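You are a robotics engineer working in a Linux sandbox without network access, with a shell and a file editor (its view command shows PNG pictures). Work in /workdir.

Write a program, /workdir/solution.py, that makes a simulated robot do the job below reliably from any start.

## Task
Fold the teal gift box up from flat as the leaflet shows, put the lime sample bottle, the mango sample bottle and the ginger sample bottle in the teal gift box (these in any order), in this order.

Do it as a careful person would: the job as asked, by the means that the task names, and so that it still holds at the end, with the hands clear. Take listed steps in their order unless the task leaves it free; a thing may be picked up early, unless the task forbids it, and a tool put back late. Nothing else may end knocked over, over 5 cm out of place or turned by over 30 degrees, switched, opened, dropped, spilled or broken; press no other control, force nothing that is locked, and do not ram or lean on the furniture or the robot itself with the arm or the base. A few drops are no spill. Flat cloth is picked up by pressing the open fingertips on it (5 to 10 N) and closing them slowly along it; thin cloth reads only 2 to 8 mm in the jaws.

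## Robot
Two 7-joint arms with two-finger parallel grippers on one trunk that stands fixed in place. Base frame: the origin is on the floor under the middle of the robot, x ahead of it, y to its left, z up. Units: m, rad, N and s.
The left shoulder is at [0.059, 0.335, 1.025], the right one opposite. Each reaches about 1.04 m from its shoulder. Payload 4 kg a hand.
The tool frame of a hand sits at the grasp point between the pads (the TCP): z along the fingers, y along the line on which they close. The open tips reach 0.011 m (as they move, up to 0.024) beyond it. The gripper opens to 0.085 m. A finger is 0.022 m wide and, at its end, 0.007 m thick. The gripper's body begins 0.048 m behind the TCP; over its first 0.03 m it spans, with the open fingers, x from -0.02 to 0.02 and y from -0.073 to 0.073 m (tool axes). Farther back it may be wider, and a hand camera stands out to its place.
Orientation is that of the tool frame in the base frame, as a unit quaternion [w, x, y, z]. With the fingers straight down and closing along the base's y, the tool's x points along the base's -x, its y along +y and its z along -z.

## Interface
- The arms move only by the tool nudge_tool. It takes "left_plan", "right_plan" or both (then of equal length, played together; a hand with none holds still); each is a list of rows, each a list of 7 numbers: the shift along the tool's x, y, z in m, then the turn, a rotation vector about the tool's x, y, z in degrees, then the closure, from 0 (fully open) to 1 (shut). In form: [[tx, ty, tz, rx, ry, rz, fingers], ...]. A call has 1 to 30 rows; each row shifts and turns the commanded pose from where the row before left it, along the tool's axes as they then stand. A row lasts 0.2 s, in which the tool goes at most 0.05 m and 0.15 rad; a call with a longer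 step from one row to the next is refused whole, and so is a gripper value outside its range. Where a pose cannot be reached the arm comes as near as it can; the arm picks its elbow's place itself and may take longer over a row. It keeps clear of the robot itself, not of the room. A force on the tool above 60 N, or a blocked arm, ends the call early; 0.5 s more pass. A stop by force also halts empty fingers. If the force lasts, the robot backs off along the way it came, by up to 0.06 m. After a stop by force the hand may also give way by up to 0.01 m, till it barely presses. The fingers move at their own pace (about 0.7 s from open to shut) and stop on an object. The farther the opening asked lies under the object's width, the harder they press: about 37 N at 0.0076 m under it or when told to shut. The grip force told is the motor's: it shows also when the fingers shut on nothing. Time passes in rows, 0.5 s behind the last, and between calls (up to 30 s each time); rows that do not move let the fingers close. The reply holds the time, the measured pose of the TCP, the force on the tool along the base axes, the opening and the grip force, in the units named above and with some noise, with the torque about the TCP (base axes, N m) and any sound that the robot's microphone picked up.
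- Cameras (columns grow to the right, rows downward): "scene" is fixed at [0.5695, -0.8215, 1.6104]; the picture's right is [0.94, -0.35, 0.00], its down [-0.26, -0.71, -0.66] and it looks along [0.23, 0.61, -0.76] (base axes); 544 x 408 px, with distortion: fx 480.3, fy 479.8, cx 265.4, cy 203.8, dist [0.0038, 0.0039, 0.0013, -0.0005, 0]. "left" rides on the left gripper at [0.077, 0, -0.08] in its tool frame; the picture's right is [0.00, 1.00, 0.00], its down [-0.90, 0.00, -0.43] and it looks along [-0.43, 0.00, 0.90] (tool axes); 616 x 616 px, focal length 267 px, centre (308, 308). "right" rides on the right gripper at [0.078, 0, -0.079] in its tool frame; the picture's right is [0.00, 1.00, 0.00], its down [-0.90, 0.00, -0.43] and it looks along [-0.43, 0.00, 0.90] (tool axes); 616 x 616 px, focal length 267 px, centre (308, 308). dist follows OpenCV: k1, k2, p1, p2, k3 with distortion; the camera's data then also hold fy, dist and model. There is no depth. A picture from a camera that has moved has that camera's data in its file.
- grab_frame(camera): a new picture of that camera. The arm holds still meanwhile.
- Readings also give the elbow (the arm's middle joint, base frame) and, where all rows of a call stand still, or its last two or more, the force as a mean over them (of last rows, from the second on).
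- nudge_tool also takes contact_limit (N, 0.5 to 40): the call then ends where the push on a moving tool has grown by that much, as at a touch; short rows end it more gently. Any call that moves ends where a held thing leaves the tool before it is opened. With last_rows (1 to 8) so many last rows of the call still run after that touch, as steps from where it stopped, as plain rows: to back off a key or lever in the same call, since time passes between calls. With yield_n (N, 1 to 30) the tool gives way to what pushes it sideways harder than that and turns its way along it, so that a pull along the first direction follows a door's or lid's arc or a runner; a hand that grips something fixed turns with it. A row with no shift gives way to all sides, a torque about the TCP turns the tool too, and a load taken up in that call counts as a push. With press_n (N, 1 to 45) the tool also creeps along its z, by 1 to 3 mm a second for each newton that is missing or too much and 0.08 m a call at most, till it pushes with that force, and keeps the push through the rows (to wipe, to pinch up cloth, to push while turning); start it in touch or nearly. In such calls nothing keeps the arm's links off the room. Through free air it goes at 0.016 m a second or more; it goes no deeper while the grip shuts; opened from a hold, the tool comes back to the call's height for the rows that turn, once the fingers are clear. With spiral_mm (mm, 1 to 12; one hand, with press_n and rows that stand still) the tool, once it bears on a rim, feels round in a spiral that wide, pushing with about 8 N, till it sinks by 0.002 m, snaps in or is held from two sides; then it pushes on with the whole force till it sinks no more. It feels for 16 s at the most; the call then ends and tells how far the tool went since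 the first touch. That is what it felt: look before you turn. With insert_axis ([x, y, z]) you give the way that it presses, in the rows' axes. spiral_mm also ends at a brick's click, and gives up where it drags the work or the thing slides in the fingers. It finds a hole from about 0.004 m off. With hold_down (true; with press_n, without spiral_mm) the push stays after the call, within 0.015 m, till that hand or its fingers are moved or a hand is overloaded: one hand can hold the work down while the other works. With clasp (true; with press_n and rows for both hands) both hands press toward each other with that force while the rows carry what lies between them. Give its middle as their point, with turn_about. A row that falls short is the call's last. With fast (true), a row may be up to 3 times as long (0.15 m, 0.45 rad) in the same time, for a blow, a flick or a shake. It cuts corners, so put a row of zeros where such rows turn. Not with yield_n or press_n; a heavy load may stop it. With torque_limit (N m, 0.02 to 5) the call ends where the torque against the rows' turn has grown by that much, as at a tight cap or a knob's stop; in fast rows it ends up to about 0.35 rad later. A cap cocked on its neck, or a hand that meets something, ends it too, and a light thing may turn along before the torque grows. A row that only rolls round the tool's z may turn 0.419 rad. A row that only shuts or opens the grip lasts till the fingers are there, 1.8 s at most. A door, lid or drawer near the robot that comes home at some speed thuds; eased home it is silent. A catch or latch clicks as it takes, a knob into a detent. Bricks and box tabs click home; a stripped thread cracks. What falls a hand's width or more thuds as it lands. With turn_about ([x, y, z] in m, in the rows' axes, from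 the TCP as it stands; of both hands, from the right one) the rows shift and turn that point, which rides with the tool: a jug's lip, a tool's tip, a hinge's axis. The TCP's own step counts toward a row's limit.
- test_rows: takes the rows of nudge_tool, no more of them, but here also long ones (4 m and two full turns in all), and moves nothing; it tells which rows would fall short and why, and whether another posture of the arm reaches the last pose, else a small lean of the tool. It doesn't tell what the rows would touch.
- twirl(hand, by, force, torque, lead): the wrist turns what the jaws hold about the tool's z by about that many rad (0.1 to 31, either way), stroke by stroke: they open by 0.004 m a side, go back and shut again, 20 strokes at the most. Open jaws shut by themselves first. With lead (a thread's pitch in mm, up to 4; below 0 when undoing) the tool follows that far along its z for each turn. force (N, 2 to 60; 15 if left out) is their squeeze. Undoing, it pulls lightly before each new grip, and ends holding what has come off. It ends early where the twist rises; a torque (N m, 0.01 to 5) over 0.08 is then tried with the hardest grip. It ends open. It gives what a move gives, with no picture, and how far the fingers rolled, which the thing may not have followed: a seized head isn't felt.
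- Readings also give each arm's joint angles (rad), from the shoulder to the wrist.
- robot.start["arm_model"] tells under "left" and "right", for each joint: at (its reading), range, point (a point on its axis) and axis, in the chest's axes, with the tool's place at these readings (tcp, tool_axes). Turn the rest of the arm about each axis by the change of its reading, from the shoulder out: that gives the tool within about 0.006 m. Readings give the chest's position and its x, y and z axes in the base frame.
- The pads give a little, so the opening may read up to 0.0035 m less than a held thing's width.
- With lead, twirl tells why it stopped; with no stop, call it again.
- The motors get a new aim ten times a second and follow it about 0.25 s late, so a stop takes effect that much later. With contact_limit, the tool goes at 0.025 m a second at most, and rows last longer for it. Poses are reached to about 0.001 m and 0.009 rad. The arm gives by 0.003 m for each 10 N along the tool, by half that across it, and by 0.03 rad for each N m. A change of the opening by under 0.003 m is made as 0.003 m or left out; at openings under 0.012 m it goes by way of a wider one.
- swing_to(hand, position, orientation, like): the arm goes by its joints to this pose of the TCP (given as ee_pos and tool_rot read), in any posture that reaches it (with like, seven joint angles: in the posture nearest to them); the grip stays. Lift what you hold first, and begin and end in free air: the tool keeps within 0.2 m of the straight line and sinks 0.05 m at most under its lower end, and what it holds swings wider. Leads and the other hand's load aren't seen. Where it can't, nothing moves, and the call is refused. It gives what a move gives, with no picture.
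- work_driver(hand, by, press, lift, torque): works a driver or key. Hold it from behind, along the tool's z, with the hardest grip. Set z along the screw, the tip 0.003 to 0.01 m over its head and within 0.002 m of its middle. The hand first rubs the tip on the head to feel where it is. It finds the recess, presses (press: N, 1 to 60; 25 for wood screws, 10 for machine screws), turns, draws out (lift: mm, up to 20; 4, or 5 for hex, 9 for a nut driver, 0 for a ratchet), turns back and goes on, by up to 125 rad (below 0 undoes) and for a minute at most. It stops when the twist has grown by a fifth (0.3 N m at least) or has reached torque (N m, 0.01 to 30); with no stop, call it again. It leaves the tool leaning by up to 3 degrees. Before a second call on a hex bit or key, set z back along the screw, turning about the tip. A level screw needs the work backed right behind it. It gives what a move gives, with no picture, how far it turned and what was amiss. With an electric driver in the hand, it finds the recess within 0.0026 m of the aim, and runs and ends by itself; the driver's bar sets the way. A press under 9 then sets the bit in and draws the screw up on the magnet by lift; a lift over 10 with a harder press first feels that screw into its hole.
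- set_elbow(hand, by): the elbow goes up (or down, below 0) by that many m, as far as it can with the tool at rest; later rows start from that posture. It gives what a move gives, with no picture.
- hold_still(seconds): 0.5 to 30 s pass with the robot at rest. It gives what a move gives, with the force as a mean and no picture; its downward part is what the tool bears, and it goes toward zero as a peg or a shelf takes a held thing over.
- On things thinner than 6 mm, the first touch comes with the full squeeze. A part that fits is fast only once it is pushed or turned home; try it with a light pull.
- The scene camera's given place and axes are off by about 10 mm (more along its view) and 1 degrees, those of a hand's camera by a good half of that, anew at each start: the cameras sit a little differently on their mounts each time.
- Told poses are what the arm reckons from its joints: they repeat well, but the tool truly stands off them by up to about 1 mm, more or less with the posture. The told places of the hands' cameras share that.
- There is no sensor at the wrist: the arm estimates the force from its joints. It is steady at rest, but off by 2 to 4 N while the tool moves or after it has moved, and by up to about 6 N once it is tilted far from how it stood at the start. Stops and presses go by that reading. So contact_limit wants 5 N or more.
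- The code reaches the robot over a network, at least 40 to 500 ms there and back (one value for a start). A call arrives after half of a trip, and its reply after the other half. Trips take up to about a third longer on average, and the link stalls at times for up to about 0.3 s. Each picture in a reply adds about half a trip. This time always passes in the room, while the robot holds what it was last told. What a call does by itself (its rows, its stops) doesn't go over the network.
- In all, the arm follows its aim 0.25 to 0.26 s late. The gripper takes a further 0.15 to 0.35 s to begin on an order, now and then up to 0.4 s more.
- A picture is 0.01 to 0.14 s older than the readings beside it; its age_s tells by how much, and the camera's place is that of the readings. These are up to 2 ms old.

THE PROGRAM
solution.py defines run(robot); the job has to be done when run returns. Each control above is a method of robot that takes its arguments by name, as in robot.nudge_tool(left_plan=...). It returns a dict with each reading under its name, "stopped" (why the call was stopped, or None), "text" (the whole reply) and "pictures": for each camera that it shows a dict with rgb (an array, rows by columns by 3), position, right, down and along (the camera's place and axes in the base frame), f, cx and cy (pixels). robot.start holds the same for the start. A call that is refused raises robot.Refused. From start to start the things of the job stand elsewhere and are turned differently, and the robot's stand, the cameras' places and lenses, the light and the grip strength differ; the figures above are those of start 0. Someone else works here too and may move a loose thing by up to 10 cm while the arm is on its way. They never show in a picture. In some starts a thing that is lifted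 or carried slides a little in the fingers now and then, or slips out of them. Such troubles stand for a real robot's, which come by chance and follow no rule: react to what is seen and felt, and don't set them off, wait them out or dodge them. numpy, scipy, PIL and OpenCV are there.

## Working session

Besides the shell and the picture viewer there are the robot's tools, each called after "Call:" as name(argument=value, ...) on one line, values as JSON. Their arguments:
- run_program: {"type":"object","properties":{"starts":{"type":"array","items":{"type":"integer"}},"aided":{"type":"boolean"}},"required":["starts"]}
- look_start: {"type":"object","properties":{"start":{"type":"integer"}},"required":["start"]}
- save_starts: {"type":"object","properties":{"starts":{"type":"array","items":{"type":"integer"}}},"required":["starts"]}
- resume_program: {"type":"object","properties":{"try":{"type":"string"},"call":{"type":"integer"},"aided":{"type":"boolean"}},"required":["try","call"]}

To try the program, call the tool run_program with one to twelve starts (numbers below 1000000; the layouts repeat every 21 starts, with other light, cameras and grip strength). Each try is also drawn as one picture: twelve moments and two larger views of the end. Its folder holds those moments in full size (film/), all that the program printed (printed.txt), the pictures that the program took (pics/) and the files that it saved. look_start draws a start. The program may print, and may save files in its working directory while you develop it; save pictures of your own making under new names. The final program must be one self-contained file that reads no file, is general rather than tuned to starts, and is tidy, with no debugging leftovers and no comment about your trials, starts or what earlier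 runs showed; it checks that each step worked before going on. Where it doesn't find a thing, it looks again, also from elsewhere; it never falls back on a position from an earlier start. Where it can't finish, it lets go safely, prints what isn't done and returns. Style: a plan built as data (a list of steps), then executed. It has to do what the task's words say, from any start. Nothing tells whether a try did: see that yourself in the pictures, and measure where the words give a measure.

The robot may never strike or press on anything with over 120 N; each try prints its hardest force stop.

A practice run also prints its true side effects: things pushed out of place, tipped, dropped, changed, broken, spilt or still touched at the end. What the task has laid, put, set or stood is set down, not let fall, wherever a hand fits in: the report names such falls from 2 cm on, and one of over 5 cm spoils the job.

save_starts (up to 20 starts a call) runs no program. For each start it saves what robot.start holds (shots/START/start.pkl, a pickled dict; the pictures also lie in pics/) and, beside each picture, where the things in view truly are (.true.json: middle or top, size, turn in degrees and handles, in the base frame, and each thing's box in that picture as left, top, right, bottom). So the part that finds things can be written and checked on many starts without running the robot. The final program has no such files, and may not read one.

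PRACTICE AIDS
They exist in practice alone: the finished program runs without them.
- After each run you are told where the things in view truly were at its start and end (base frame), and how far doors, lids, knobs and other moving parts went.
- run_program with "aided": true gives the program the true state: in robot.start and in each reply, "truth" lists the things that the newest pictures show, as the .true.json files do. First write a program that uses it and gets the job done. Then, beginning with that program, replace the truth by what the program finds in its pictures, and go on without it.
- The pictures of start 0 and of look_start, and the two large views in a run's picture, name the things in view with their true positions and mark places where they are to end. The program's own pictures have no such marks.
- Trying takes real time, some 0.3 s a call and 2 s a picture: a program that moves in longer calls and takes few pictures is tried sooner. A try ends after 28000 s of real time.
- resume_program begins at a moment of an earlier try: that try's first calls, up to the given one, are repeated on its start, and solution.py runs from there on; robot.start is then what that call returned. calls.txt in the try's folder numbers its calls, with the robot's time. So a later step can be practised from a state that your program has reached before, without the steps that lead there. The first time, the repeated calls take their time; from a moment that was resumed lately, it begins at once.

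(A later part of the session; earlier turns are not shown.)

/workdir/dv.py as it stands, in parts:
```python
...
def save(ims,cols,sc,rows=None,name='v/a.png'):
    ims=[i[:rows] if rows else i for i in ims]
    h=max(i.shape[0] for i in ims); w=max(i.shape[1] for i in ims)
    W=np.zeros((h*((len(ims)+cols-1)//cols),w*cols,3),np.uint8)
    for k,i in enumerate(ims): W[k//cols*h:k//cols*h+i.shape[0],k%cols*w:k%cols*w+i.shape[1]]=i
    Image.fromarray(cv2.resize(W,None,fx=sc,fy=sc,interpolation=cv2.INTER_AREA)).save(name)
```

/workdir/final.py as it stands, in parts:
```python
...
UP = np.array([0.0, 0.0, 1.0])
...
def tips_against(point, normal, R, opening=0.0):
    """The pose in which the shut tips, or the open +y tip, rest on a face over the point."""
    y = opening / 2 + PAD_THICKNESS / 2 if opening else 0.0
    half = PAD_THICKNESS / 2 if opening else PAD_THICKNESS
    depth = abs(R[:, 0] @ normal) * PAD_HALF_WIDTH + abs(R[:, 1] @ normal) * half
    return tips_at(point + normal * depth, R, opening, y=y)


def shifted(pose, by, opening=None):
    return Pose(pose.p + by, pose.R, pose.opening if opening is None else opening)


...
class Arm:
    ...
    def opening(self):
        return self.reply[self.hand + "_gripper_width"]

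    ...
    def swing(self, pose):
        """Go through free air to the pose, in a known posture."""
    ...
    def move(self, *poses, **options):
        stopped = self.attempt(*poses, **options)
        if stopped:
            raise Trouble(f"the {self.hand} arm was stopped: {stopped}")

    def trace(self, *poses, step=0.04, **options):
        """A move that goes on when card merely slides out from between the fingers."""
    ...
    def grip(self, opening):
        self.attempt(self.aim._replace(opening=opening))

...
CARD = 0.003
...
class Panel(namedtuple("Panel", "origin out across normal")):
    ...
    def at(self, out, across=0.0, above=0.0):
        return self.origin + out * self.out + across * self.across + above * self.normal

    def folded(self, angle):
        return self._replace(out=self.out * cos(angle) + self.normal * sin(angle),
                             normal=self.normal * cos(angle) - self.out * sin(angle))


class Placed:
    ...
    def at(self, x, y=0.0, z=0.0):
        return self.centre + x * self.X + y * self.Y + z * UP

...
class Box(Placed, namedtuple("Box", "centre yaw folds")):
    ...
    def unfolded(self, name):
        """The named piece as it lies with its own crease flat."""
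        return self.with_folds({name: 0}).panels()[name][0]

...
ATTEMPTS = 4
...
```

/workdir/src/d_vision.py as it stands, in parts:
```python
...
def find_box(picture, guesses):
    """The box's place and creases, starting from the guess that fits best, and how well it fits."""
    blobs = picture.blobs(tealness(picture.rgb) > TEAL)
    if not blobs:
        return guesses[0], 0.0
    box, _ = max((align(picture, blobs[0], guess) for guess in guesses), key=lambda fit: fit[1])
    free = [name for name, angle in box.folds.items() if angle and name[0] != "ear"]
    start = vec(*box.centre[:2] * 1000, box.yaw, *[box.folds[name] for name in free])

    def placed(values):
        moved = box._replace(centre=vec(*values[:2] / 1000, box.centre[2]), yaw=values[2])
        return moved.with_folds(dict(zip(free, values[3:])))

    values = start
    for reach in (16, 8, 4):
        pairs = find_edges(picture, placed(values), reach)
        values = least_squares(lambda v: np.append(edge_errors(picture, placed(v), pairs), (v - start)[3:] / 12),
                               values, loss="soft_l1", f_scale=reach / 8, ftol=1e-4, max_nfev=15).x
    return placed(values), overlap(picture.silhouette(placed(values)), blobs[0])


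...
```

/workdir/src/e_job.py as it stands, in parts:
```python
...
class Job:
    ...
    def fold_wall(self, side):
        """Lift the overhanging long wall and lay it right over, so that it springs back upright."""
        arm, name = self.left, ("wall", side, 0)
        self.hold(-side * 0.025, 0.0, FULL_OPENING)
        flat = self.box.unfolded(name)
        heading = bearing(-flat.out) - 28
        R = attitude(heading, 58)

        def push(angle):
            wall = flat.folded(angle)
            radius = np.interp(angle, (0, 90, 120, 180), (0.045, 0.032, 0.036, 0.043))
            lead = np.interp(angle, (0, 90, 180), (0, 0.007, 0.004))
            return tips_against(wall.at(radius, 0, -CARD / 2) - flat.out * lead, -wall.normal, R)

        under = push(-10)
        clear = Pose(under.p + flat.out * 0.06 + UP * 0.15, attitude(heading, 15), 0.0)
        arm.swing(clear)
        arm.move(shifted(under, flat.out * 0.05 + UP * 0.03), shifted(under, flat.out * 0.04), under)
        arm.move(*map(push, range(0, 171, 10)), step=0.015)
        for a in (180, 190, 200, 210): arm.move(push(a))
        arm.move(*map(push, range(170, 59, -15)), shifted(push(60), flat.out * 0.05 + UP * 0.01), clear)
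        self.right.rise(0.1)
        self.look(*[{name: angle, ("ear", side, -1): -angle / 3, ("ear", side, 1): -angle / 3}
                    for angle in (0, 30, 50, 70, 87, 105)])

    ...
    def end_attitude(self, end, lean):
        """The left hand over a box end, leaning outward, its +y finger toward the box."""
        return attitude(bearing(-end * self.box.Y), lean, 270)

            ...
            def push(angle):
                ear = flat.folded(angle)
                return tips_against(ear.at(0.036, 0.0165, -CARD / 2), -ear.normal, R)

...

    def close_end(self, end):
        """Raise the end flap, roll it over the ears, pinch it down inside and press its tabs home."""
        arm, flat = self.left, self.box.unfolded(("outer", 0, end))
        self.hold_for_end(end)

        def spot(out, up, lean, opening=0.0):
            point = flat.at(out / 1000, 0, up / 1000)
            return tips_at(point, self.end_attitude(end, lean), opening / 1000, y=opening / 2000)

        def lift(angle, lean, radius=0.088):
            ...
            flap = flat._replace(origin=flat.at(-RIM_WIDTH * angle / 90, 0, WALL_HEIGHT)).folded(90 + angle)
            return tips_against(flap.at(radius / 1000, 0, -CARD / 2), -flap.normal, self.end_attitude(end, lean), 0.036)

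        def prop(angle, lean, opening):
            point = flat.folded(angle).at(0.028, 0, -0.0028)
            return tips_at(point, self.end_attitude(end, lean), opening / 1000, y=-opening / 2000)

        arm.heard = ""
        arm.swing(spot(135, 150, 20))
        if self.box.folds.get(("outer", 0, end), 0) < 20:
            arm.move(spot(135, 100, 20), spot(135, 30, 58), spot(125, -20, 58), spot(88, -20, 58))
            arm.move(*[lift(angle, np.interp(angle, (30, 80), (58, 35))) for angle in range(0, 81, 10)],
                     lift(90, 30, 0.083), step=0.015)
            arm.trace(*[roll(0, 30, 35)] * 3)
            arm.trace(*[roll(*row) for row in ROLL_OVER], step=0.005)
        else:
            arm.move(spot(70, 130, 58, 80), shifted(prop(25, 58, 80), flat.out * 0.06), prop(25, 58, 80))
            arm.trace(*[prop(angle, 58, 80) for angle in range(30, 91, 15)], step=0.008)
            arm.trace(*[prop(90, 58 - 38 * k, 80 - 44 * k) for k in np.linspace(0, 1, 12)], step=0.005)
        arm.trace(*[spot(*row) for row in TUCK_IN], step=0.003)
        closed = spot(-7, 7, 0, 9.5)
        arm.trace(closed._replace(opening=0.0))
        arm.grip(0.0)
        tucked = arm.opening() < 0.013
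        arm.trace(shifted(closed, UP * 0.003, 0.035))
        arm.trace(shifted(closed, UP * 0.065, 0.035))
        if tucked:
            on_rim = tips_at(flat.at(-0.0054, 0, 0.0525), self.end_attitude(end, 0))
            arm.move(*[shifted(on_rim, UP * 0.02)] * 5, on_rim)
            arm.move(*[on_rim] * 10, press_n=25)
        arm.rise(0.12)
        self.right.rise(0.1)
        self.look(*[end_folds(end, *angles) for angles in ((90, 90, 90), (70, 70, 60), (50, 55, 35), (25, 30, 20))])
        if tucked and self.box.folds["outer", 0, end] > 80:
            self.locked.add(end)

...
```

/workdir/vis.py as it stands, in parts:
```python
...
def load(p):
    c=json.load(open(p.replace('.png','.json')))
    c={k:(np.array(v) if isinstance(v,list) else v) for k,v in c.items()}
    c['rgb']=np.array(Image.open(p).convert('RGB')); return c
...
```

```bash
cd /workdir && ./lg 190 | head -100
```

```text
13:28:30
runs/027_start0
== 49 fold up the first long wall
[50] 152 press_down:708 sw R(649,-165,841) F(-0,1,-0) w85.1 q(0.3 0.9 0.0 1.1 -0.0 1.1 -0.3)  | (624,-165,723,y0,t0) rT=-0 lT=-0 l(672,194,768,t0) m(768,238,768,t0) g(791,-437,768,t0)
[51] 154 press_down:709 nu R(649,-165,800) F(-0,0,-0) w85.1  | 
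[52] 157 press_down:710 nu R(648,-165,740) F(0,1,3) w85.1  | 
[53] 159 press_down:711 nu R(650,-164,735) F(-15,-3,29) w85.6  | (625,-165,723,y0,t0)
[54] 161 hold:720 nu R(650,-164,735) F(-6,-1,28) w85.6  | 
[55] 165 fold_wall:791 sw L(442,-154,868) F(2,-0,1) w85.1 q(1.0 0.7 0.1 1.4 0.1 0.8 -0.5)  | 
[56] 168 fold_wall:792 nu L(502,-155,717) F(0,2,0) w0.0  | 
[57] 172 fold_wall:793 nu L(580,-158,765) F(-17,7,15) w0.0  | (629,-166,723,y0,t0) F=144 rfe=-19 lfe=-19
[58] 173 fold_wall:794 nu L(583,-158,761) F(-19,9,19) w0.0  | F=153 rfe=-47 lfe=-47
[59] 174 fold_wall:794 nu L(587,-159,758) F(-16,8,22) w0.0  | F=161 rfe=-78 lfe=-78
[60] 176 fold_wall:794 nu L(587,-159,757) F(-23,12,32) w0.0  | F=162 rfe=-79 lfe=-79
[61] 177 fold_wall:794 nu L(587,-159,756) F(-26,15,44) w0.0  | (630,-166,723,y0,t0)
[62] 182 fold_wall:795 nu L(442,-155,867) F(2,-0,1) w0.0  | F=92 rfe=-42 lfe=-42
[63] 184 fold_wall:796 nu R(644,-167,810) F(2,1,-1) w85.1  | (625,-166,723,y0,t0)
[64] 188 look:663 sw L(440,315,995) F(-0,0,1) w0.0 q(0.1 0.2 0.0 1.8 -0.0 1.1 -0.0)  | 
[65] 190 look:667 sw R(581,-164,920) F(0,2,-2) w85.1 q(0.3 0.7 0.0 1.3 -0.0 1.1 -0.3)  | 
[66] pic right look:667 | 
   .. box [ 624.1 -165.8  721.5] 0.2 fit 0.983 w-=93 e--=-35 e-+=-35
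== 66 turn the second long wall to the edge
[67] 196 carry_box:758 sw R(562,-166,866) F(0,0,0) w85.1 q(0.3 0.7 -0.0 1.5 0.0 1.0 1.2)  | 
[68] 198 carry_box:759 nu R(562,-166,814) F(1,-0,1) w40.0  | 
[69] 201 carry_box:760 nu R(562,-166,764) F(0,0,1) w40.0  | 
[70] 203 carry_box:761 nu R(562,-166,764) F(0,0,2) w2.8  | (624,-166,723,y0,t0) F=90
[71] 210 carry_box:769 nu R(634,-164,766) F(-1,2,1) w2.8  | (572,-164,724,y180,t1) F=89 lbe=1 lT=0
[72] 212 carry_box:769 nu R(683,-165,764) F(0,0,-2) w2.8  | (621,-165,724,y180,t0) F=90
[73] 213 carry_box:770 nu R(684,-164,766) F(-1,-0,-1) w40.0  | (622,-164,723,y180,t0) F=89
[74] 215 carry_box:771 nu R(683,-164,865) F(2,0,-2) w40.0  | 
[75] 220 look:667 sw R(579,-165,920) F(2,1,-2) w40.0 q(0.3 0.7 0.0 1.3 -0.0 1.1 -0.3)  | 
[76] pic right look:667 | 
   .. box [ 621.6 -163.8  721.5] -179.4 fit 0.967 w-=90 e--=-35 e-+=-35
== 76 fold up the second long wall
[77] 222 press_down:708 sw R(647,-164,841) F(1,2,1) w40.0 q(0.3 0.9 0.0 1.1 -0.0 1.1 -0.3)  | 
[78] 224 press_down:709 nu R(646,-164,801) F(3,0,-1) w85.1  | 
[79] 227 press_down:710 nu R(646,-164,740) F(-0,1,0) w85.1  | 
[80] 229 press_down:711 nu R(648,-163,735) F(-12,-3,30) w85.6  | (623,-164,723,y180,t0)
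[81] 231 hold:720 nu R(648,-163,735) F(-4,-1,28) w85.6  | 
[82] 235 fold_wall:791 sw L(439,-157,868) F(0,2,-0) w0.0 q(1.0 0.7 0.1 1.4 0.1 0.8 -0.5)  | 
[83] 238 fold_wall:792 nu L(500,-156,718) F(0,2,2) w0.0  | 
[84] 242 fold_wall:793 nu L(578,-158,765) F(-17,5,18) w0.0  | (627,-164,723,y181,t0) B=144 rbe=-19 lbe=-19
[85] 243 fold_wall:794 nu L(580,-158,762) F(-20,8,21) w0.0  | B=152 rbe=-43 lbe=-43
[86] 244 fold_wall:794 nu L(584,-159,757) F(-18,9,23) w0.0  | B=161 rbe=-78 lbe=-78
[87] 245 fold_wall:794 nu L(584,-159,756) F(-22,13,33) w0.0  | B=162 rbe=-79 lbe=-79
[88] 246 fold_wall:794 nu L(584,-159,756) F(-20,12,39) w0.0  | 
[89] 251 fold_wall:795 nu L(440,-156,868) F(-0,2,1) w0.0  | B=92 rbe=-42 lbe=-42
[90] 253 fold_wall:796 nu R(643,-165,811) F(0,2,-0) w85.1  | (623,-165,723,y181,t0)
[91] 256 look:663 sw L(439,316,995) F(1,-1,0) w0.0 q(0.1 0.2 0.1 1.8 -0.0 1.1 -0.0)  | 
[92] 258 look:667 sw R(578,-164,920) F(2,3,-0) w85.1 q(0.3 0.7 0.0 1.3 -0.0 1.1 -0.3)  | 
[93] pic right look:667 | 
   .. box [ 622.6 -164.8  721.5] -179.3 fit 0.96 w-=90 e--=-35 e-+=-35 w+=93 e+-=-29 e++=-29
== 93 turn the first end over the edge
[94] 265 carry_box:758 sw R(561,-165,866) F(-0,0,-0) w85.1 q(0.3 0.7 -0.0 1.5 0.0 1.0 1.3)  | 
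[95] 267 carry_box:759 nu R(561,-166,814) F(-0,3,-1) w40.0  | 
[96] 270 carry_box:760 nu R(561,-165,764) F(1,1,2) w40.0  | 
[97] 271 carry_box:761 nu R(561,-166,764) F(1,1,2) w2.8  | (622,-165,723,y181,t0) B=90
[98] 274 carry_box:769 nu R(557,-196,766) F(0,2,0) w2.8  | (611,-165,725,y210,t1) B=89
[99] 276 carry_box:770 nu R(557,-196,766) F(0,2,0) w40.0  | (611,-165,723,y210,t0)
[100] 278 carry_box:771 nu R(557,-196,866) F(1,1,-2) w40.0  | 
[101] 283 look:667 sw R(574,-186,920) F(-0,-1,-1) w40.0 q(0.3 0.6 0.0 1.4 -0.0 1.1 0.3)  | 
[102] pic right look:667 | 
   .. box [ 610.5 -165.2  721.5] -149.8 fit 0.958 w-=90 e--=-35 e-+=-35 w+=90 e+-=-29 e++=-29
== 102 fold in the first end's ears
[103] 285 press_down:708 sw R(628,-197,847) F(-1,1,1) w40.0 q(0.2 0.8 0.0 1.2 -0.0 1.1 0.3)  | 
[104] 287 press_down:709 nu R(629,-196,807) F(-1,2,0) w66.0  | 
[105] 290 press_down:710 nu R(628,-196,746) F(0,1,3) w66.0  | 
[106] 292 press_down:711 nu R(630,-197,741) F(-9,-4,30) w69.2  | m(769,238,768,t0)
[107] 294 hold:720 nu R(630,-196,741) F(-4,-1,29) w69.2  | (612,-165,723,y210,t0) l(673,194,768,t0)
[108] 298 fold_ears:823 sw L(464,-112,912) F(0,1,3) w0.0 q(0.7 0.6 -0.1 1.6 -0.1 0.7 -1.3)  | 
[109] 303 fold_ears:824 nu L(530,-115,763) F(0,3,-2) w0.0  | B=82 rbe=172 rI=-0
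[110] 306 fold_ears:825 nu L(504,-56,812) F(1,1,1) w0.0  | rbe=90
[111] 310 fold_ears:824 nu L(607,-70,762) F(-1,0,0) w0.0  | F=86 rfe=170
[112] 312 fold_ears:825 nu L(568,-19,812) F(1,0,-2) w0.0  | rfe=88
[113] 315 fold_ears:826 nu L(568,-19,913) F(1,1,1) w0.0  | 
[114] 316 fold_ears:827 nu R(625,-198,760) F(-2,1,-1) w66.0 row 3 : the held thing left the tool;  | (611,-165,723,y210,t0)
[115] 318 fold_ears:827 nu R(630,-197,841) F(1,0,-1) w66.0  | 
[116] 322 look:663 sw L(439,315,994) F(1,-1,1) w0.0 q(0.0 0.2 -0.0 1.8 0.0 1.1 -0.0)  | 
[117] 323 look:667 sw R(573,-186,920) F(-0,0,-0) w66.0 q(0.3 0.6 -0.0 1.4 0.0 1.1 0.3)  | 
[118] pic right look:667 | 
   .. box [ 610.8 -165.3  721.5] -149.8 fit 0.973 w-=86 e--=90 e-+=-35 w+=83 e+-=90 e++=-29
   .. ('ear', -1, -1) 88.0
   .. ('ear', 1, -1) 90.0
== 118 roll the first end over its ears and lock it
[119] 326 press_down:708 sw R(629,-197,847) F(0,2,3) w66.0 q(0.2 0.8 -0.0 1.3 0.0 1.1 0.3)  | 
[120] 327 press_down:709 nu R(629,-196,807) F(-0,1,-1) w66.0  | 
[121] 331 press_down:710 nu R(629,-197,747) F(0,0,2) w66.0  | 
[122] 332 press_down:711 nu R(630,-197,741) F(-10,-4,30) w69.7  | (612,-165,723,y210,t0)
[123] 334 hold:720 nu R(630,-197,741) F(-4,-1,29) w69.7  | 
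[124] 338 close_end:860 sw L(481,57,896) F(1,1,-1) w0.0 q(0.3 0.5 -0.2 1.9 -0.2 0.5 -0.8)  | 
[125] 341 close_end:862 nu L(499,26,716) F(-0,3,-1) w0.0  | rO=2 rT=1 rI=0
[126] 346 close_end:863 nu L(544,-50,828) F(-0,2,1) w0.0  | rfe=89 rO=85 rT=5 rI=5
[127] 347 close_end:865 nu L(535,-37,815) F(-2,0,0) w35.7  | rO=86 rT=4 rI=4
[128] 351 close_end:866 nu L(556,-72,789) F(1,1,3) w36.1  | B=83 rfe=92 rbe=92 rO=91 rT=74 rI=12
[129] 356 close_end:871 nu L(559,-77,754) F(4,-7,2) w25.3  | B=86 rfe=89 rbe=89 rO=89 rT=98 rI=61 g(792,-437,768,t0)
[130] 357 close_end:873 nu L(554,-70,758) F(1,-2,2) w9.2 row 1 : the held thing left the tool;  | (612,-164,723,y210,t0) rfe=90 rbe=90 rO=90 rT=70 rI=110 lO=1
[131] 358 close_end:874 nu L(555,-70,758) F(0,-1,1) w9.2  | 
[132] 360 close_end:876 nu L(555,-69,757) F(1,-0,2) w35.2  | rT=76 rI=103
[133] 362 close_end:877 nu L(555,-70,820) F(0,-1,0) w35.2  | rI=102
[134] 364 close_end:880 nu L(557,-72,801) F(0,-1,0) w0.0  | rT=79 rI=100
```

```bash
cd /workdir && ./lg 190 | sed -n 100,120p; python3 - <<'E'
import re
s=open('src/e_job.py').read()
s=s.replace("""        arm.move(*map(push, range(0, 171, 10)), step=0.015)
        for a in (180, 190, 200, 210): arm.move(push(a))
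""","""        arm.move(*map(push, [*range(0, 191, 10), 195, 195]), step=0.015)
""")
s=s.replace("""    def close_end(self, end):
""","""    def square_walls(self, end):
        \"\"\"Push leaning long walls upright, so that their ears lie low enough for the rim.\"\"\"
        R, route = self.end_attitude(end, 20), []
        for side in (end, -end):
            if self.box.folds["wall", side, 0] < 88:
                wall = self.box.unfolded(("wall", side, 0)).folded(93)
                on = tips_against(wall.at(0.032, end * 0.085, -CARD / 2), -wall.normal, R)
                beside = shifted(on, -wall.normal * 0.018)
                route += [shifted(beside, UP * 0.06), beside, on, on, on, beside, shifted(beside, UP * 0.06)]
        return route

    def close_end(self, end):
""")
s=s.replace("""        arm.swing(spot(135, 150, 20))
        if self""","""        route = self.square_walls(end)
        arm.swing(shifted(route[0], UP * 0.06) if route else spot(135, 150, 20))
        for k in range(0, len(route), 7):
            arm.move(*route[k:k + 7], step=0.02)
        if self""")
s=s.replace("""        closed = spot(-7, 7, 0, 9.5)
        arm.trace(closed._replace(opening=0.0))
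        arm.grip(0.0)
        tucked = arm.opening() < 0.013
        arm.trace(shifted(closed, UP * 0.003, 0.035))
        arm.trace(shifted(closed, UP * 0.065, 0.035))
""","""        closed = spot(-7, 7, 0, 9.5)
        arm.trace(closed._replace(opening=0.0))
        arm.grip(0.0)
        tucked = arm.opening() < 0.013
        arm.trace(*[shifted(closed, -UP * 0.003, 0.0)] * 2)
        arm.trace(shifted(closed, -UP * 0.003, 0.035))
        arm.trace(shifted(closed, UP * 0.065, 0.035))
""")
open('src/e_job.py','w').write(s)
E
cat > r.py <<'E'
RESUME=('027_start0',118); STOP=None; ATTEMPTS=2
E
./mk r.py
```

```text
[134] 364 close_end:880 nu L(557,-72,801) F(0,-1,0) w0.0  | rT=79 rI=100
[135] 367 close_end:881 nu L(557,-73,796) F(-4,6,25) w0.0 heard: click, click | F=87 B=87 rO=91 rT=94 rI=87
[136] 369 close_end:882 nu L(557,-73,900) F(-1,1,0) w0.0  | F=88 B=88 rO=89 rT=92
[137] 370 close_end:883 nu R(624,-198,778) F(0,1,-2) w66.0 row 4 : the held thing left the tool;  | (611,-165,723,y210,t0)
[138] 372 close_end:883 nu R(630,-197,841) F(-0,3,-2) w66.0  | 
[139] 376 look:663 sw L(439,316,995) F(0,-0,-0) w0.0 q(0.1 0.2 0.1 1.8 -0.0 1.1 -0.0)  | 
[140] 378 look:667 sw R(574,-187,919) F(-0,0,-2) w66.0 q(0.3 0.6 -0.0 1.4 0.0 1.1 0.3)  | 
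[141] pic right look:667 | 
   .. box [ 611.8 -165.8  721.5] -149.7 fit 0.91 w-=88 e--=88 e-+=-35 w+=89 e+-=90 e++=-29 o-=85 r-=151 i-=90
[142] 380 look:667 sw R(576,-187,929) F(-2,1,-1) w66.0 q(0.3 0.6 -0.0 1.4 0.0 1.2 0.3)  | 
[143] pic right look:667 | 
   .. box [ 611.7 -165.9  721.5] -149.7 fit 0.963 w-=88 e--=88 e-+=-35 w+=89 e+-=90 e++=-29 o-=87 r-=98 i-=90
== 143 turn the second end over the edge
1166 solution.py
```

```bash
cd /workdir && python3 - <<'E'
s=open('src/d_vision.py').read()
s=s.replace("""if angle and name[0] != "ear"]""","""if angle not in (0, 90) and name[0] != "ear"]""")
s=s.replace('''    """The box's place and creases, starting from the guess that fits best, and how well it fits."""''','''    """The box's place and creases, starting from the guess that fits best, and how well it fits.

    Creases given as exactly flat or square are taken as they are.
    """''')
open('src/d_vision.py','w').write(s)
E
./mk r.py
```

```text
1169 solution.py
```

Call:
resume_program(try="027_start0", call=118, aided=true)

```text
start 0: the program ran to its end; ended at 728 s after 158 calls; force stops 0; side effects: none; picture: runs/028_start0/film.png
truly, at the start (base frame, m): teal gift box middle [0.675, -0.165, 0.723], turned -90.0 degrees; lime sample bottle middle [0.672, 0.194, 0.768], turned -5.0 degrees; teal gift box inside top [0.679, -0.165, 0.725], turned -90.0 degrees; mango sample bottle middle [0.768, 0.238, 0.768], turned 52.0 degrees; ginger sample bottle middle [0.791, -0.437, 0.768], turned 42.0 degrees; teal gift box front wall middle [0.589, -0.165, 0.723], turned to 0.0 degrees (shut 90.0, open 0.0); teal gift box right front ear middle [0.591, -0.302, 0.723], turned to 0.0 degrees (shut 90.0, open 0.0); teal gift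 box right outer wall middle [0.675, -0.303, 0.723], turned to 0.0 degrees (shut 90.0, open 0.0); teal gift box right wall top middle [0.675, -0.33, 0.723], turned to 0.0 degrees (shut 90.0, open 0.0); teal gift box right inner wall middle [0.675, -0.357, 0.723], turned to 0.0 degrees (shut 90.0, open 0.0); teal gift box left front ear middle [0.591, -0.028, 0.723], turned to 0.0 degrees (shut 90.0, open 0.0); teal gift box left inner wall middle [0.675, 0.026, 0.723], turned to 0.0 degrees (shut 90.0, open 0.0); bamboo board middle [0.73, -0.165, 0.722], turned -90.0 degrees; teal gift box left outer wall middle [0.675, -0.028, 0.723], turned to 0.0 degrees (shut 90.0, open 0.0); teal gift box left wall top middle [0.675, 0.0, 0.723], turned to 0.0 degrees (shut 90.0, open 0.0); teal gift box back wall middle [0.761, -0.165, 0.723], turned to 0.0 degrees (shut 90.0, open 0.0)
truly, at the end (base frame, m): teal gift box middle [0.66, -0.165, 0.723], turned -90.0 degrees; lime sample bottle middle [0.635, -0.164, 0.771], turned -3.0 degrees; teal gift box inside top [0.664, -0.165, 0.725], turned -90.0 degrees; mango sample bottle middle [0.658, -0.241, 0.771], turned -5.0 degrees; ginger sample bottle middle [0.792, -0.437, 0.768], turned 42.0 degrees; teal gift box right wall top middle [0.66, -0.275, 0.771], turned to 92.1 degrees (shut 90.0, open 0.0); teal gift box front wall middle [0.599, -0.165, 0.748], turned to 90.1 degrees (shut 90.0, open 0.0); teal gift box right outer wall middle [0.66, -0.279, 0.748], turned to 89.4 degrees (shut 90.0, open 0.0); teal gift box right inner wall middle [0.66, -0.271, 0.748], turned to 87.0 degrees (shut 90.0, open 0.0); teal gift box back wall middle [0.721, -0.165, 0.748], turned to 90.4 degrees (shut 90.0, open 0.0); teal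 gift box left wall top middle [0.659, -0.055, 0.771], turned to 92.3 degrees (shut 90.0, open 0.0); teal gift box left inner wall middle [0.659, -0.059, 0.748], turned to 86.9 degrees (shut 90.0, open 0.0); teal gift box left outer wall middle [0.659, -0.051, 0.748], turned to 89.4 degrees (shut 90.0, open 0.0); bamboo board middle [0.731, -0.165, 0.722], turned -90.0 degrees
truly, parts that move: teal gift box front wall turns from 90 (shut) to 0 (open) degrees: 0 at the start, 0 to 162 on the way, 90.1 at the end; teal gift box right front ear turns from 90 (shut) to 0 (open) degrees: 0 at the start, -78.9 to 169.8 on the way, 89.5 at the end; teal gift box right outer wall turns from 90 (shut) to 0 (open) degrees: 0 at the start, 0 to 90.6 on the way, 89.4 at the end; teal gift box right wall top turns from 90 (shut) to 0 (open) degrees: 0 at the start, 0 to 93.7 on the way, 92.1 at the end; teal gift box right inner wall turns from 90 (shut) to 0 (open) degrees: 0 at the start, 0 to 110.3 on the way, 87 at the end; teal gift box left front ear turns from 90 (shut) to 0 (open) degrees: 0 at the start, -78.9 to 172 on the way, 89.5 at the end; teal gift box left inner wall turns from 90 (shut) to 0 (open) degrees: 0 at the start, 0 to 109.3 on the way, 86.9 at the end; teal gift box left outer wall turns from 90 (shut) to 0 (open) degrees: 0 at the start, 0 to 90.6 on the way, 89.4 at the end
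put the lime bottle in the box: the left arm was stopped: stopped in row 5 (left hand): the held thing left the tool; the commanded pose is now the measured one
put the mango bottle in the box: the left arm was stopped: stopped in row 14 (left hand): the held thing left the tool; the commanded pose is now the measured one
Not done: put the mango bottle in the box; put the ginger bottle in the box
```

```bash
cd /workdir && ./lg 175 | sed -n 3,200p
```

```text
== 118 roll the first end over its ears and lock it
[119] 326 press_down:711 sw R(629,-196,846) F(-2,-0,1) w66.0 q(0.2 0.8 -0.0 1.3 0.0 1.1 0.3)  | (611,-165,723,y210,t0) F=86 B=82 rfe=88 rbe=90 lfe=-42 lbe=-42 l(673,194,768,t0
[120] 327 press_down:712 nu R(628,-196,807) F(1,1,0) w66.0  | 
[121] 330 press_down:713 nu R(629,-197,746) F(1,0,1) w66.0  | 
[122] 332 press_down:714 nu R(630,-197,741) F(-8,-4,28) w69.2  | (612,-165,723,y210,t0)
[123] 334 hold:723 nu R(630,-197,741) F(-3,-1,29) w69.7  | 
[124] 338 close_end:874 sw L(642,-39,899) F(-1,0,-0) w0.0 q(0.4 0.8 -0.1 1.1 -0.1 0.9 -0.9)  | 
[125] 342 close_end:876 nu L(642,-40,840) F(1,2,2) w0.0  | F=92
[126] 347 close_end:876 nu L(485,-131,840) F(1,1,-1) w0.0  | B=91
[127] 351 close_end:878 nu L(499,26,716) F(3,2,-2) w0.0  | rO=2 rT=1
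[128] 356 close_end:879 nu L(544,-51,828) F(-2,3,-1) w0.0  | rfe=89 rO=85 rT=5 rI=4 g(792,-437,768,t0)
[129] 357 close_end:881 nu L(535,-37,816) F(0,0,-0) w35.7  | rfe=90 rO=86 rT=4
[130] 362 close_end:882 nu L(556,-72,789) F(-1,3,5) w36.1  | rO=90 rT=70 rI=18
[131] 367 close_end:887 nu L(558,-75,754) F(1,-1,0) w28.1 row 18 : the held thing left the tool;  | (613,-165,723,y210,t0) rO=89 rT=94 rI=66
[132] 368 close_end:889 nu L(555,-70,756) F(1,-4,4) w9.2  | (613,-164,723,y210,t0) rO=90 rT=70 rI=110
[133] 370 close_end:890 nu L(555,-70,756) F(1,-4,3) w9.2  | 
[134] 371 close_end:892 nu L(555,-70,756) F(-1,-2,8) w9.2  | 
[135] 373 close_end:893 nu L(555,-70,756) F(0,-1,0) w35.2  | rT=73 rI=106
[136] 375 close_end:894 nu L(555,-69,818) F(-1,0,1) w35.2  | rT=74 rI=105
[137] 377 close_end:897 nu L(556,-72,800) F(1,1,-0) w0.0  | rT=80 rI=99
[138] 380 close_end:898 nu L(558,-74,796) F(-6,5,25) w0.0 heard: click, click | (613,-165,723,y210,t0) B=90 rO=91 rT=94 rI=87
[139] 382 close_end:899 nu L(557,-72,899) F(1,1,1) w0.0  | F=91 rO=89 rT=92
[140] 384 close_end:900 nu R(626,-198,763) F(-2,0,-1) w66.0 row 3 : the held thing left the tool;  | (612,-165,723,y210,t0)
[141] 385 close_end:900 nu R(630,-197,841) F(2,2,-1) w66.0  | 
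[142] 390 look:666 sw L(440,315,995) F(1,-1,3) w0.0 q(0.1 0.2 0.0 1.8 -0.0 1.1 -0.0)  | 
[143] 392 look:670 sw R(574,-187,920) F(0,1,-0) w66.0 q(0.3 0.6 -0.0 1.4 0.0 1.1 0.3)  | 
[144] pic right look:670 | 
   .. box [ 611.3 -164.8  721.5] -149.8 fit 0.964 w-=92 e--=88 e-+=-35 w+=92 e+-=90 e++=-29 o-=90 r-=90 i-=90
== 144 turn the second end over the edge
[145] 398 carry_box:761 sw R(558,-196,865) F(1,1,-0) w66.0 q(0.3 0.7 0.0 1.5 -0.0 1.0 -1.3)  | 
[146] 400 carry_box:762 nu R(558,-196,814) F(-1,-0,-1) w40.0  | 
[147] 403 carry_box:763 nu R(558,-196,764) F(-0,1,1) w40.0  | 
[148] 405 carry_box:764 nu R(558,-196,764) F(-0,1,1) w2.8  | (611,-165,724,y210,t0)
[149] 412 carry_box:772 nu R(638,-135,766) F(-1,1,-0) w2.8  | (585,-166,726,y30,t1)
[150] 413 carry_box:772 nu R(663,-135,765) F(-0,-0,-1) w2.8  | (610,-165,725,y30,t1)
[151] 415 carry_box:773 nu R(664,-135,766) F(-0,-1,-0) w40.0  | (610,-165,723,y30,t0)
[152] 417 carry_box:774 nu R(664,-135,866) F(0,0,-3) w40.0  | lfe=-41
[153] 422 look:670 sw R(573,-186,920) F(-0,2,-0) w40.0 q(0.3 0.6 -0.0 1.4 0.0 1.1 0.2)  | 
[154] pic right look:670 | 
   .. box [ 609.5 -165.5  721.5] 30.1 fit 0.969 w-=93 e--=88 e-+=-35 w+=91 e+-=90 e++=-29 o-=90 r-=90 i-=90
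== 154 fold in the second end's ears
[155] 424 press_down:711 sw R(628,-196,847) F(-3,2,0) w40.0 q(0.2 0.8 -0.0 1.2 0.0 1.1 0.3)  | 
[156] 425 press_down:712 nu R(627,-197,806) F(1,-0,1) w66.0  | 
[157] 429 press_down:713 nu R(628,-197,747) F(-1,1,1) w66.0  | 
[158] 431 press_down:714 nu R(628,-197,741) F(-12,-2,30) w69.2  | 
[159] 432 hold:723 nu R(628,-197,741) F(-5,0,29) w69.2  | 
[160] 437 fold_ears:825 sw L(463,-112,913) F(1,1,-0) w0.0 q(0.8 0.6 -0.0 1.6 -0.1 0.7 -1.2)  | 
[161] 442 fold_ears:826 nu L(530,-114,762) F(3,4,-1) w0.0  | F=90 lfe=172
[162] 444 fold_ears:827 nu L(503,-56,812) F(0,0,1) w0.0  | lfe=90
[163] 448 fold_ears:826 nu L(606,-70,762) F(-1,2,0) w0.0  | lbe=172
[164] 451 fold_ears:827 nu L(567,-19,813) F(0,1,-2) w0.0  | (611,-165,723,y30,t0) lbe=89
[165] 453 fold_ears:828 nu L(566,-19,912) F(-2,-2,-0) w0.0  | 
[166] 454 fold_ears:829 nu R(622,-198,759) F(1,-0,-1) w66.0 row 3 : the held thing left the tool;  | (609,-165,723,y30,t0)
[167] 456 fold_ears:829 nu R(628,-197,841) F(-1,1,-1) w66.0  | 
[168] 460 look:666 sw L(440,315,995) F(-0,1,1) w0.0 q(-0.0 0.2 -0.0 1.8 0.0 1.1 -0.1)  | 
[169] 461 look:670 sw R(572,-187,919) F(-1,1,-1) w66.0 q(0.3 0.6 -0.0 1.4 0.0 1.1 0.3)  | 
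[170] pic right look:670 | 
   .. box [ 608.3 -165.7  721.5] 30.1 fit 0.979 w-=92 e--=88 e-+=90 w+=90 e+-=90 e++=90 o-=90 r-=90 i-=90
   .. ('ear', -1, 1) 89.0
   .. ('ear', 1, 1) 89.0
== 170 roll the second end over its ears and lock it
[171] 464 press_down:711 sw R(626,-197,847) F(0,1,1) w66.0 q(0.2 0.8 -0.0 1.3 0.0 1.1 0.3)  | 
[172] 465 press_down:712 nu R(626,-198,807) F(-1,1,-0) w66.0  | 
[173] 468 press_down:713 nu R(626,-197,746) F(-2,2,2) w66.0  | 
[174] 470 press_down:714 nu R(627,-197,741) F(-11,-2,29) w69.7  | 
[175] 473 hold:723 nu R(626,-197,741) F(-4,-0,26) w68.3  | 
[176] 476 close_end:874 sw L(479,56,896) F(-1,2,0) w0.0 q(0.3 0.5 -0.2 1.9 -0.2 0.5 -0.9)  | (610,-165,723,y30,t0)
[177] 479 close_end:878 nu L(497,26,716) F(-0,3,1) w0.0  | lO=2 lT=1
[178] 485 close_end:879 nu L(541,-50,827) F(2,2,0) w0.0  | lO=85 lT=5 lI=4
[179] 487 close_end:881 nu L(534,-38,815) F(-1,-0,-1) w35.7  | lO=87 lT=4 lI=3
[180] 491 close_end:882 nu L(555,-72,788) F(-1,1,4) w36.1  | lbe=90 lO=90 lT=75 lI=11
[181] 496 close_end:887 nu L(557,-77,755) F(4,-4,1) w24.8  | lO=89 lT=98 lI=60
[182] 498 close_end:889 nu L(553,-70,757) F(2,0,6) w9.2  | lO=90 lT=71 lI=109
[183] 499 close_end:890 nu L(553,-70,757) F(2,0,6) w9.2  | 
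[184] 500 close_end:892 nu L(553,-70,757) F(0,2,10) w9.2  | 
[185] 502 close_end:893 nu L(553,-71,757) F(1,1,2) w35.2  | lT=76 lI=103
[186] 503 close_end:894 nu L(552,-70,819) F(0,0,-1) w35.2  | 
[187] 506 close_end:897 nu L(555,-73,800) F(3,-1,1) w0.0 heard: click, click | lT=81 lI=98
[188] 508 close_end:898 nu L(556,-74,796) F(-5,6,25) w0.0  | lO=91 lT=94 lI=87
[189] 510 close_end:899 nu L(556,-73,899) F(0,-1,2) w0.0  | lO=89 lT=92
[190] 512 close_end:900 nu R(622,-198,762) F(0,1,-1) w75.7 row 3 : the held thing left the tool;  | (609,-165,723,y30,t0)
[191] 514 close_end:900 nu R(626,-197,841) F(0,-0,2) w65.5  | 
[192] 518 look:666 sw L(440,315,995) F(-1,1,-2) w0.0 q(0.0 0.2 0.0 1.8 -0.0 1.1 -0.0)  | 
[193] 520 look:670 sw R(571,-187,920) F(1,-0,-2) w65.5 q(0.3 0.6 0.0 1.4 -0.0 1.1 0.3)  | 
[194] pic right look:670 | 
   .. box [ 606.9 -165.7  721.5] 30.0 fit 0.981 w-=93 e--=88 e-+=89 w+=89 e+-=90 e++=89 o-=90 r-=90 i-=90 o+=90 r+=90 i+=90
== 194 set the box back on the board
[195] 526 carry_box:761 sw R(554,-196,865) F(2,1,2) w65.5 q(0.3 0.7 -0.0 1.5 0.0 0.9 1.8)  | 
[196] 527 carry_box:762 nu R(553,-197,815) F(-1,0,-1) w39.6  | 
[197] 530 carry_box:763 nu R(553,-197,764) F(-1,1,2) w39.6  | 
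[198] 532 carry_box:764 nu R(553,-196,764) F(-2,1,2) w2.8  | (607,-166,723,y30,t0)
[199] 535 carry_box:772 nu R(599,-165,766) F(1,-0,-0) w2.8  | (660,-165,725,y0,t0)
[200] 536 carry_box:773 nu R(599,-165,766) F(1,-0,0) w40.0  | (660,-165,723,y0,t0)
[201] 538 carry_box:774 nu R(599,-165,865) F(-2,-0,-1) w40.0  | 
[202] 544 look:670 sw R(618,-165,920) F(-2,0,-1) w40.0 q(0.3 0.7 0.0 1.2 -0.0 1.2 -0.3)  | 
[203] pic right look:670 | 
   .. box [ 657.8 -164.7  721.5] 0.5 fit 0.978 w-=93 e--=88 e-+=89 w+=89 e+-=90 e++=89 o-=90 r-=90 i-=90 o+=90 r+=90 i+=90
== 203 put the lime bottle in the box
[204] 548 spot_bottles:684 sw R(438,-315,994) F(-1,2,0) w40.0 q(0.1 0.2 0.0 1.8 -0.0 1.1 -0.0)  | 
[205] 553 spot_bottles:686 sw L(559,274,869) F(0,1,-0) w0.0 q(-0.7 0.7 -0.8 2.1 0.3 -0.0 0.5)  | 
[206] pic left spot_bottles:686 | 
[207] 559 spot_bottles:686 sw L(536,172,870) F(1,2,1) w0.0 q(1.1 0.6 0.8 2.2 -0.7 -0.0 -0.0)  | 
[208] pic left spot_bottles:686 | 
   .. lime [675. 194. 765.] 0.0 0.92
[209] 562 stow:974 nu L(536,172,869) F(1,1,0) w70.8  | 
[210] 565 stow:975 sw L(673,195,901) F(1,0,0) w70.8 q(0.2 0.6 -0.0 1.8 -0.1 0.2 0.1)  | 
[211] 567 stow:976 nu L(672,195,851) F(-1,1,1) w70.8  | 
[212] pic left stow:977 | 
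   .. lime [673. 194. 765.] 0.0 0.82
[213] 572 stow:980 nu L(672,195,770) F(1,2,2) w70.8  | 
[214] 574 stow:981 nu L(672,195,771) F(0,2,3) w39.1  | l(674,195,768,t0)
[215] 575 stow:987 nu L(672,195,835) F(-0,1,1) w28.3 row 5 : the held thing left the tool;  | l(675,193,768,t0)
   >> put the lime bottle in the box: the left arm was stopped: stopped in row 5 (left hand): the held thing left the tool; 
[216] 577 let_go:1017 nu L(672,195,835) F(-0,0,2) w48.3  | 
[217] 579 let_go:1018 nu L(673,196,965) F(-1,1,2) w48.3  | 
[218] 583 spot_bottles:686 sw L(560,275,869) F(-0,1,1) w48.3 q(-0.7 0.7 -0.8 2.1 0.2 -0.0 0.6)  | 
[219] pic left spot_bottles:686 | 
[220] 589 spot_bottles:686 sw L(537,172,869) F(-1,1,1) w48.3 q(1.1 0.6 0.8 2.2 -0.7 -0.0 -0.0)  | 
[221] pic left spot_bottles:686 | 
   .. lime [677. 194. 765.] 0.0 0.91
[222] 591 stow:974 nu L(537,172,869) F(-1,1,1) w70.4  | 
[223] 595 stow:975 sw L(674,195,900) F(1,2,1) w70.4 q(0.2 0.6 -0.0 1.8 -0.0 0.2 0.1)  | 
[224] 596 stow:976 nu L(674,194,851) F(-1,1,0) w70.4  | 
[225] pic left stow:977 | 
   .. lime [674. 194. 765.] 0.0 0.82
[226] 601 stow:980 nu L(673,195,770) F(0,0,1) w70.4  | 
[227] 603 stow:981 nu L(673,195,770) F(0,0,1) w39.1  | l(675,194,768,t0)
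[228] 605 stow:987 nu L(674,194,838) F(1,0,-4) w39.1  | l(675,194,836,t0)
[229] pic left stow:988 | l(676,194,836,t0)
[230] 610 stow:989 nu L(633,-164,840) F(2,0,1) w39.1  | l(635,-164,838,t0)
[231] pic left stow:990 | l(635,-165,838,t0)
[232] 614 set_down:964 nu L(633,-164,785) F(0,1,0) w39.1  | l(634,-164,783,t0)
[233] 617 set_down:964 nu L(634,-164,773) F(0,1,2) w39.1 row 13 : touch | l(635,-165,771,t0)
[234] 619 stow:992 nu L(633,-164,773) F(1,0,2) w54.5  | l(635,-164,771,t0)
[235] 621 stow:994 nu L(633,-164,882) F(0,2,-0) w54.5  | 
[236] 625 look:666 sw L(439,316,995) F(3,0,1) w54.5 q(0.0 0.2 0.0 1.8 0.0 1.1 -0.0)  | 
[237] 628 look:670 sw R(615,-165,919) F(-1,1,0) w40.0 q(0.3 0.7 0.0 1.2 -0.0 1.2 -0.3)  | 
[238] pic right look:670 | 
   .. box [ 657.6 -164.6  721.5] 0.5 fit 0.977 w-=93 e--=88 e-+=89 w+=88 e+-=90 e++=89 o-=90 r-=90 i-=90 o+=90 r+=90 i+=90
   .. lime [ 632. -163.  768.] 0.0 0.96
== 238 put the mango bottle in the box
[239] 631 spot_bottles:684 sw R(438,-315,995) F(1,0,1) w40.0 q(0.1 0.2 0.0 1.8 -0.0 1.1 -0.0)  | 
[240] 635 spot_bottles:686 sw L(647,307,869) F(1,2,0) w54.5 q(-0.6 0.7 -0.6 1.9 -0.4 0.1 1.1)  | 
[241] pic left spot_bottles:686 | 
[242] 644 spot_bottles:686 sw L(633,202,869) F(1,2,-0) w54.5 q(0.8 0.7 0.6 1.9 0.4 0.1 -1.1)  | 
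[243] pic left spot_bottles:686 | 
   .. mango [769. 238. 765.] 0.0 0.89
[244] 646 stow:974 nu L(633,203,869) F(1,3,-0) w70.4  | 
[245] 650 stow:975 sw L(765,239,901) F(1,2,1) w70.4 q(0.1 0.7 -0.0 1.5 0.0 0.3 -0.0)  | 
[246] 652 stow:976 nu L(765,239,850) F(1,2,1) w70.4  | 
[247] pic left stow:977 | 
   .. mango [769. 237. 765.] 0.0 0.74
[248] 656 stow:980 nu L(766,239,771) F(-0,1,2) w70.4  | 
[249] 659 stow:981 nu L(765,239,770) F(-0,2,2) w39.6  | 
[250] 661 stow:987 nu L(766,239,838) F(0,-1,-2) w39.6  | m(770,238,836,t0)
[251] pic left stow:988 | m(769,238,836,t0)
[252] 665 stow:989 nu L(660,-80,842) F(1,1,-0) w0.0 row 14 : the held thing left the tool;  | m(682,-20,768,t0)
   >> put the mango bottle in the box: the left arm was stopped: stopped in row 14 (left hand): the held thing left the tool; 
[253] 666 let_go:1017 nu L(660,-80,842) F(1,1,-1) w20.0  | 
[254] 669 let_go:1018 nu L(660,-81,972) F(2,1,-0) w20.0  | 
[255] 672 spot_bottles:686 sw L(647,308,869) F(1,1,1) w20.0 q(-0.6 0.7 -0.6 1.9 -0.4 0.1 1.1)  | 
[256] pic left spot_bottles:686 | 
[257] 680 spot_bottles:686 sw L(633,204,869) F(1,2,0) w20.0 q(0.8 0.7 0.6 1.9 0.4 0.1 -1.1)  | 
[258] pic left spot_bottles:686 | 
   .. mango [681. -13. 765.] 0.0 0.9
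[259] 683 stow:974 nu R(438,-315,995) F(1,-0,1) w69.9  | 
[260] 688 stow:975 sw R(681,-16,901) F(-1,-1,2) w69.9 q(0.2 1.0 -0.2 0.9 -0.2 1.1 1.3)  | 
[261] 689 stow:976 nu R(681,-16,851) F(-0,-0,1) w69.9  | 
[262] pic right stow:977 | 
   .. mango [681. -19. 765.] 0.0 0.86
[263] 694 stow:980 nu R(680,-16,771) F(0,-1,2) w69.9  | 
[264] 696 stow:981 nu R(681,-16,771) F(-0,-1,2) w39.6  | m(680,-19,768,t0)
[265] 698 stow:987 nu R(681,-16,881) F(-0,-0,-1) w39.6  | m(680,-19,878,t0)
[266] pic right stow:988 | 
[267] 702 stow:989 nu R(657,-237,883) F(-0,1,-0) w39.6  | m(657,-240,880,t0)
[268] pic right stow:990 | m(657,-240,881,t0)
[269] 707 set_down:964 nu R(658,-238,786) F(1,-2,2) w39.6  | m(657,-241,782,t0)
[270] 711 set_down:964 nu R(658,-238,774) F(-1,-1,2) w39.6 row 12 : touch | m(658,-241,771,t0)
[271] 712 stow:992 nu R(658,-238,774) F(-1,-1,1) w54.5  | 
[272] 714 stow:994 nu R(657,-237,884) F(0,-0,1) w54.5  | 
[273] 718 look:666 sw L(439,316,995) F(1,0,1) w20.0 q(0.1 0.2 0.0 1.8 -0.0 1.1 -0.0)  | 
[274] 725 look:670 sw R(615,-165,920) F(1,0,-1) w54.5 q(0.3 0.7 -0.0 1.2 0.0 1.2 -0.3)  | 
[275] pic right look:670 | 
   .. box [ 658.  -164.8  721.5] 0.5 fit 0.979 w-=93 e--=88 e-+=89 w+=89 e+-=90 e++=89 o-=90 r-=90 i-=90 o+=90 r+=90 i+=90
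   .. lime [ 632. -163.  768.] 0.0 0.96
   .. mango [ 660. -237.  768.] 0.0 0.58
   >> Not done: put the mango bottle in the box; put the ginger bottle in the box
[276] 728 stand_clear:1022 sw R(438,-315,995) F(1,2,-1) w54.5 q(0.0 0.2 0.0 1.8 -0.0 1.1 -0.0)  | 
put the lime bottle in the box: the left arm was stopped: stopped in row 5 (left hand): the held thing left the tool; the commanded pose is now the measured one
put the mango bottle in the box: the left arm was stopped: stopped in row 14 (left hand): the held thing left the tool; the commanded pose is now the measured one
Not done: put the mango bottle in the box; put the ginger bottle in the box
```

View /workdir/runs/028_start0/film.png

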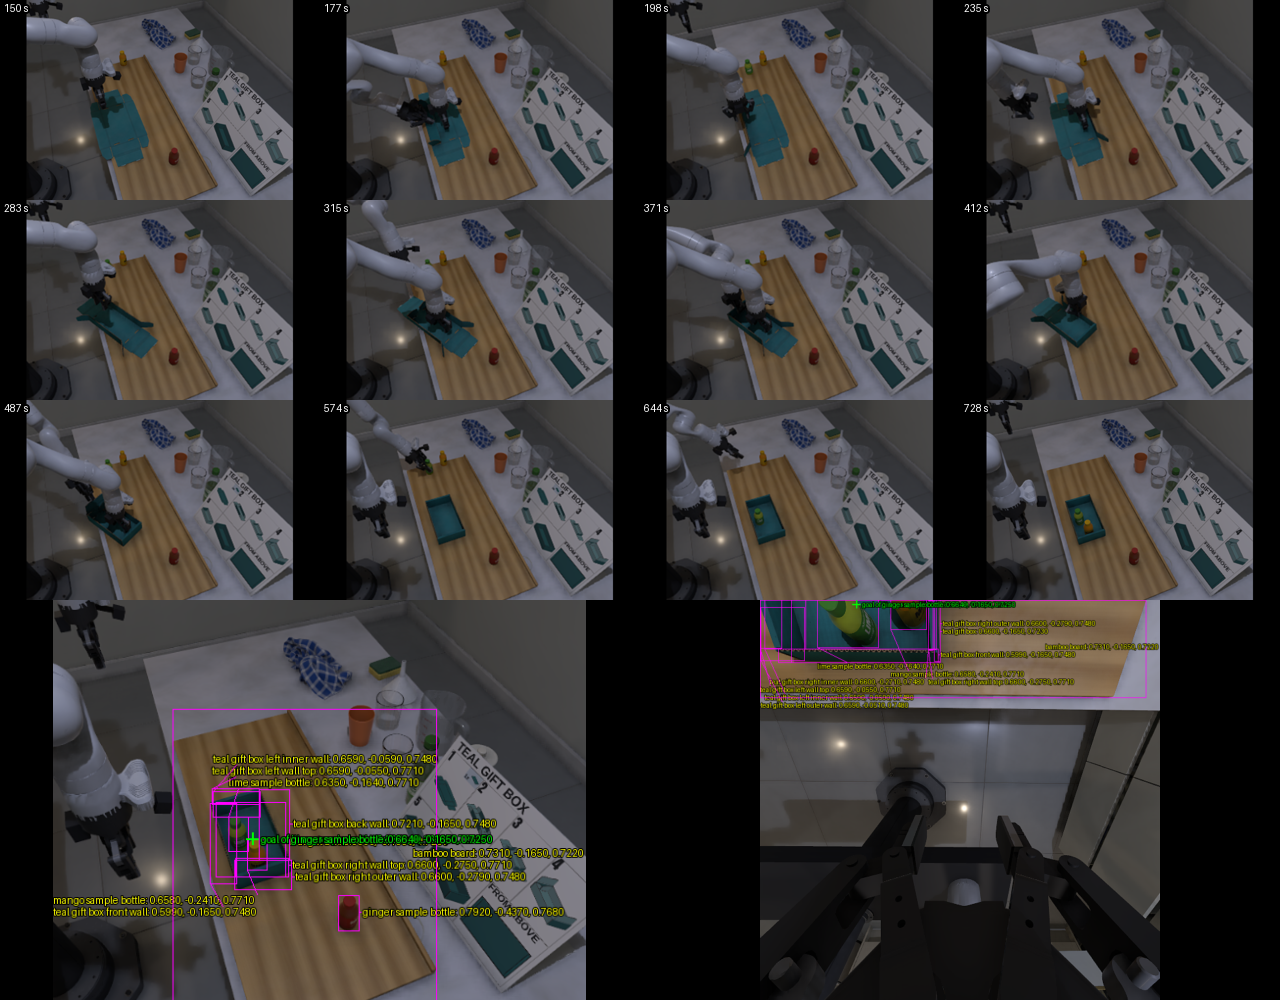

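```bash
cd /workdir && cat dv.py; python3 - <<'E'
import pickle,numpy as np
from PIL import Image
S={n:(c,p) for n,c,p,t in pickle.load(open('runs/028_start0/shots.pkl','rb'))}
ims=[Image.fromarray(S[n][1]['rgb']).resize((410,410)) for n in (225,229,231,262,266,275)]
o=Image.new('RGB',(1230,820))
for i,m in enumerate(ims): o.paste(m,(410*(i%3),410*(i//3)))
o.save('v/a.png')
E
```

```text
import pickle,numpy as np,cv2,time,glob,json
from PIL import Image
np.set_printoptions(precision=2,suppress=True,linewidth=200)
for f in sorted(glob.glob('/workdir/src/[a-h]_*.py')): exec(compile(open(f).read(),f,'exec'))
def overlay(p,box,extra=()):
    im=(255*(p.data['rgb']/255.)**0.65).astype(np.uint8).copy()
    im=cv2.resize(im,None,fx=2,fy=2,interpolation=cv2.INTER_CUBIC)
    if box is not None:
        for f in box.faces(p.eye): cv2.polylines(im,[np.round((p.project(f)*2+0.5)*16).astype(np.int32)],True,(255,0,255),1,cv2.LINE_AA,4)
    for e in extra: cv2.circle(im,tuple(np.round(e*2+0.5).astype(int).tolist()),1,(255,255,0),-1)
    return im
def save(ims,cols,sc,rows=None,name='v/a.png'):
    ims=[i[:rows] if rows else i for i in ims]
    h=max(i.shape[0] for i in ims); w=max(i.shape[1] for i in ims)
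    W=np.zeros((h*((len(ims)+cols-1)//cols),w*cols,3),np.uint8)
    for k,i in enumerate(ims): W[k//cols*h:k//cols*h+i.shape[0],k%cols*w:k%cols*w+i.shape[1]]=i
    Image.fromarray(cv2.resize(W,None,fx=sc,fy=sc,interpolation=cv2.INTER_AREA)).save(name)
```

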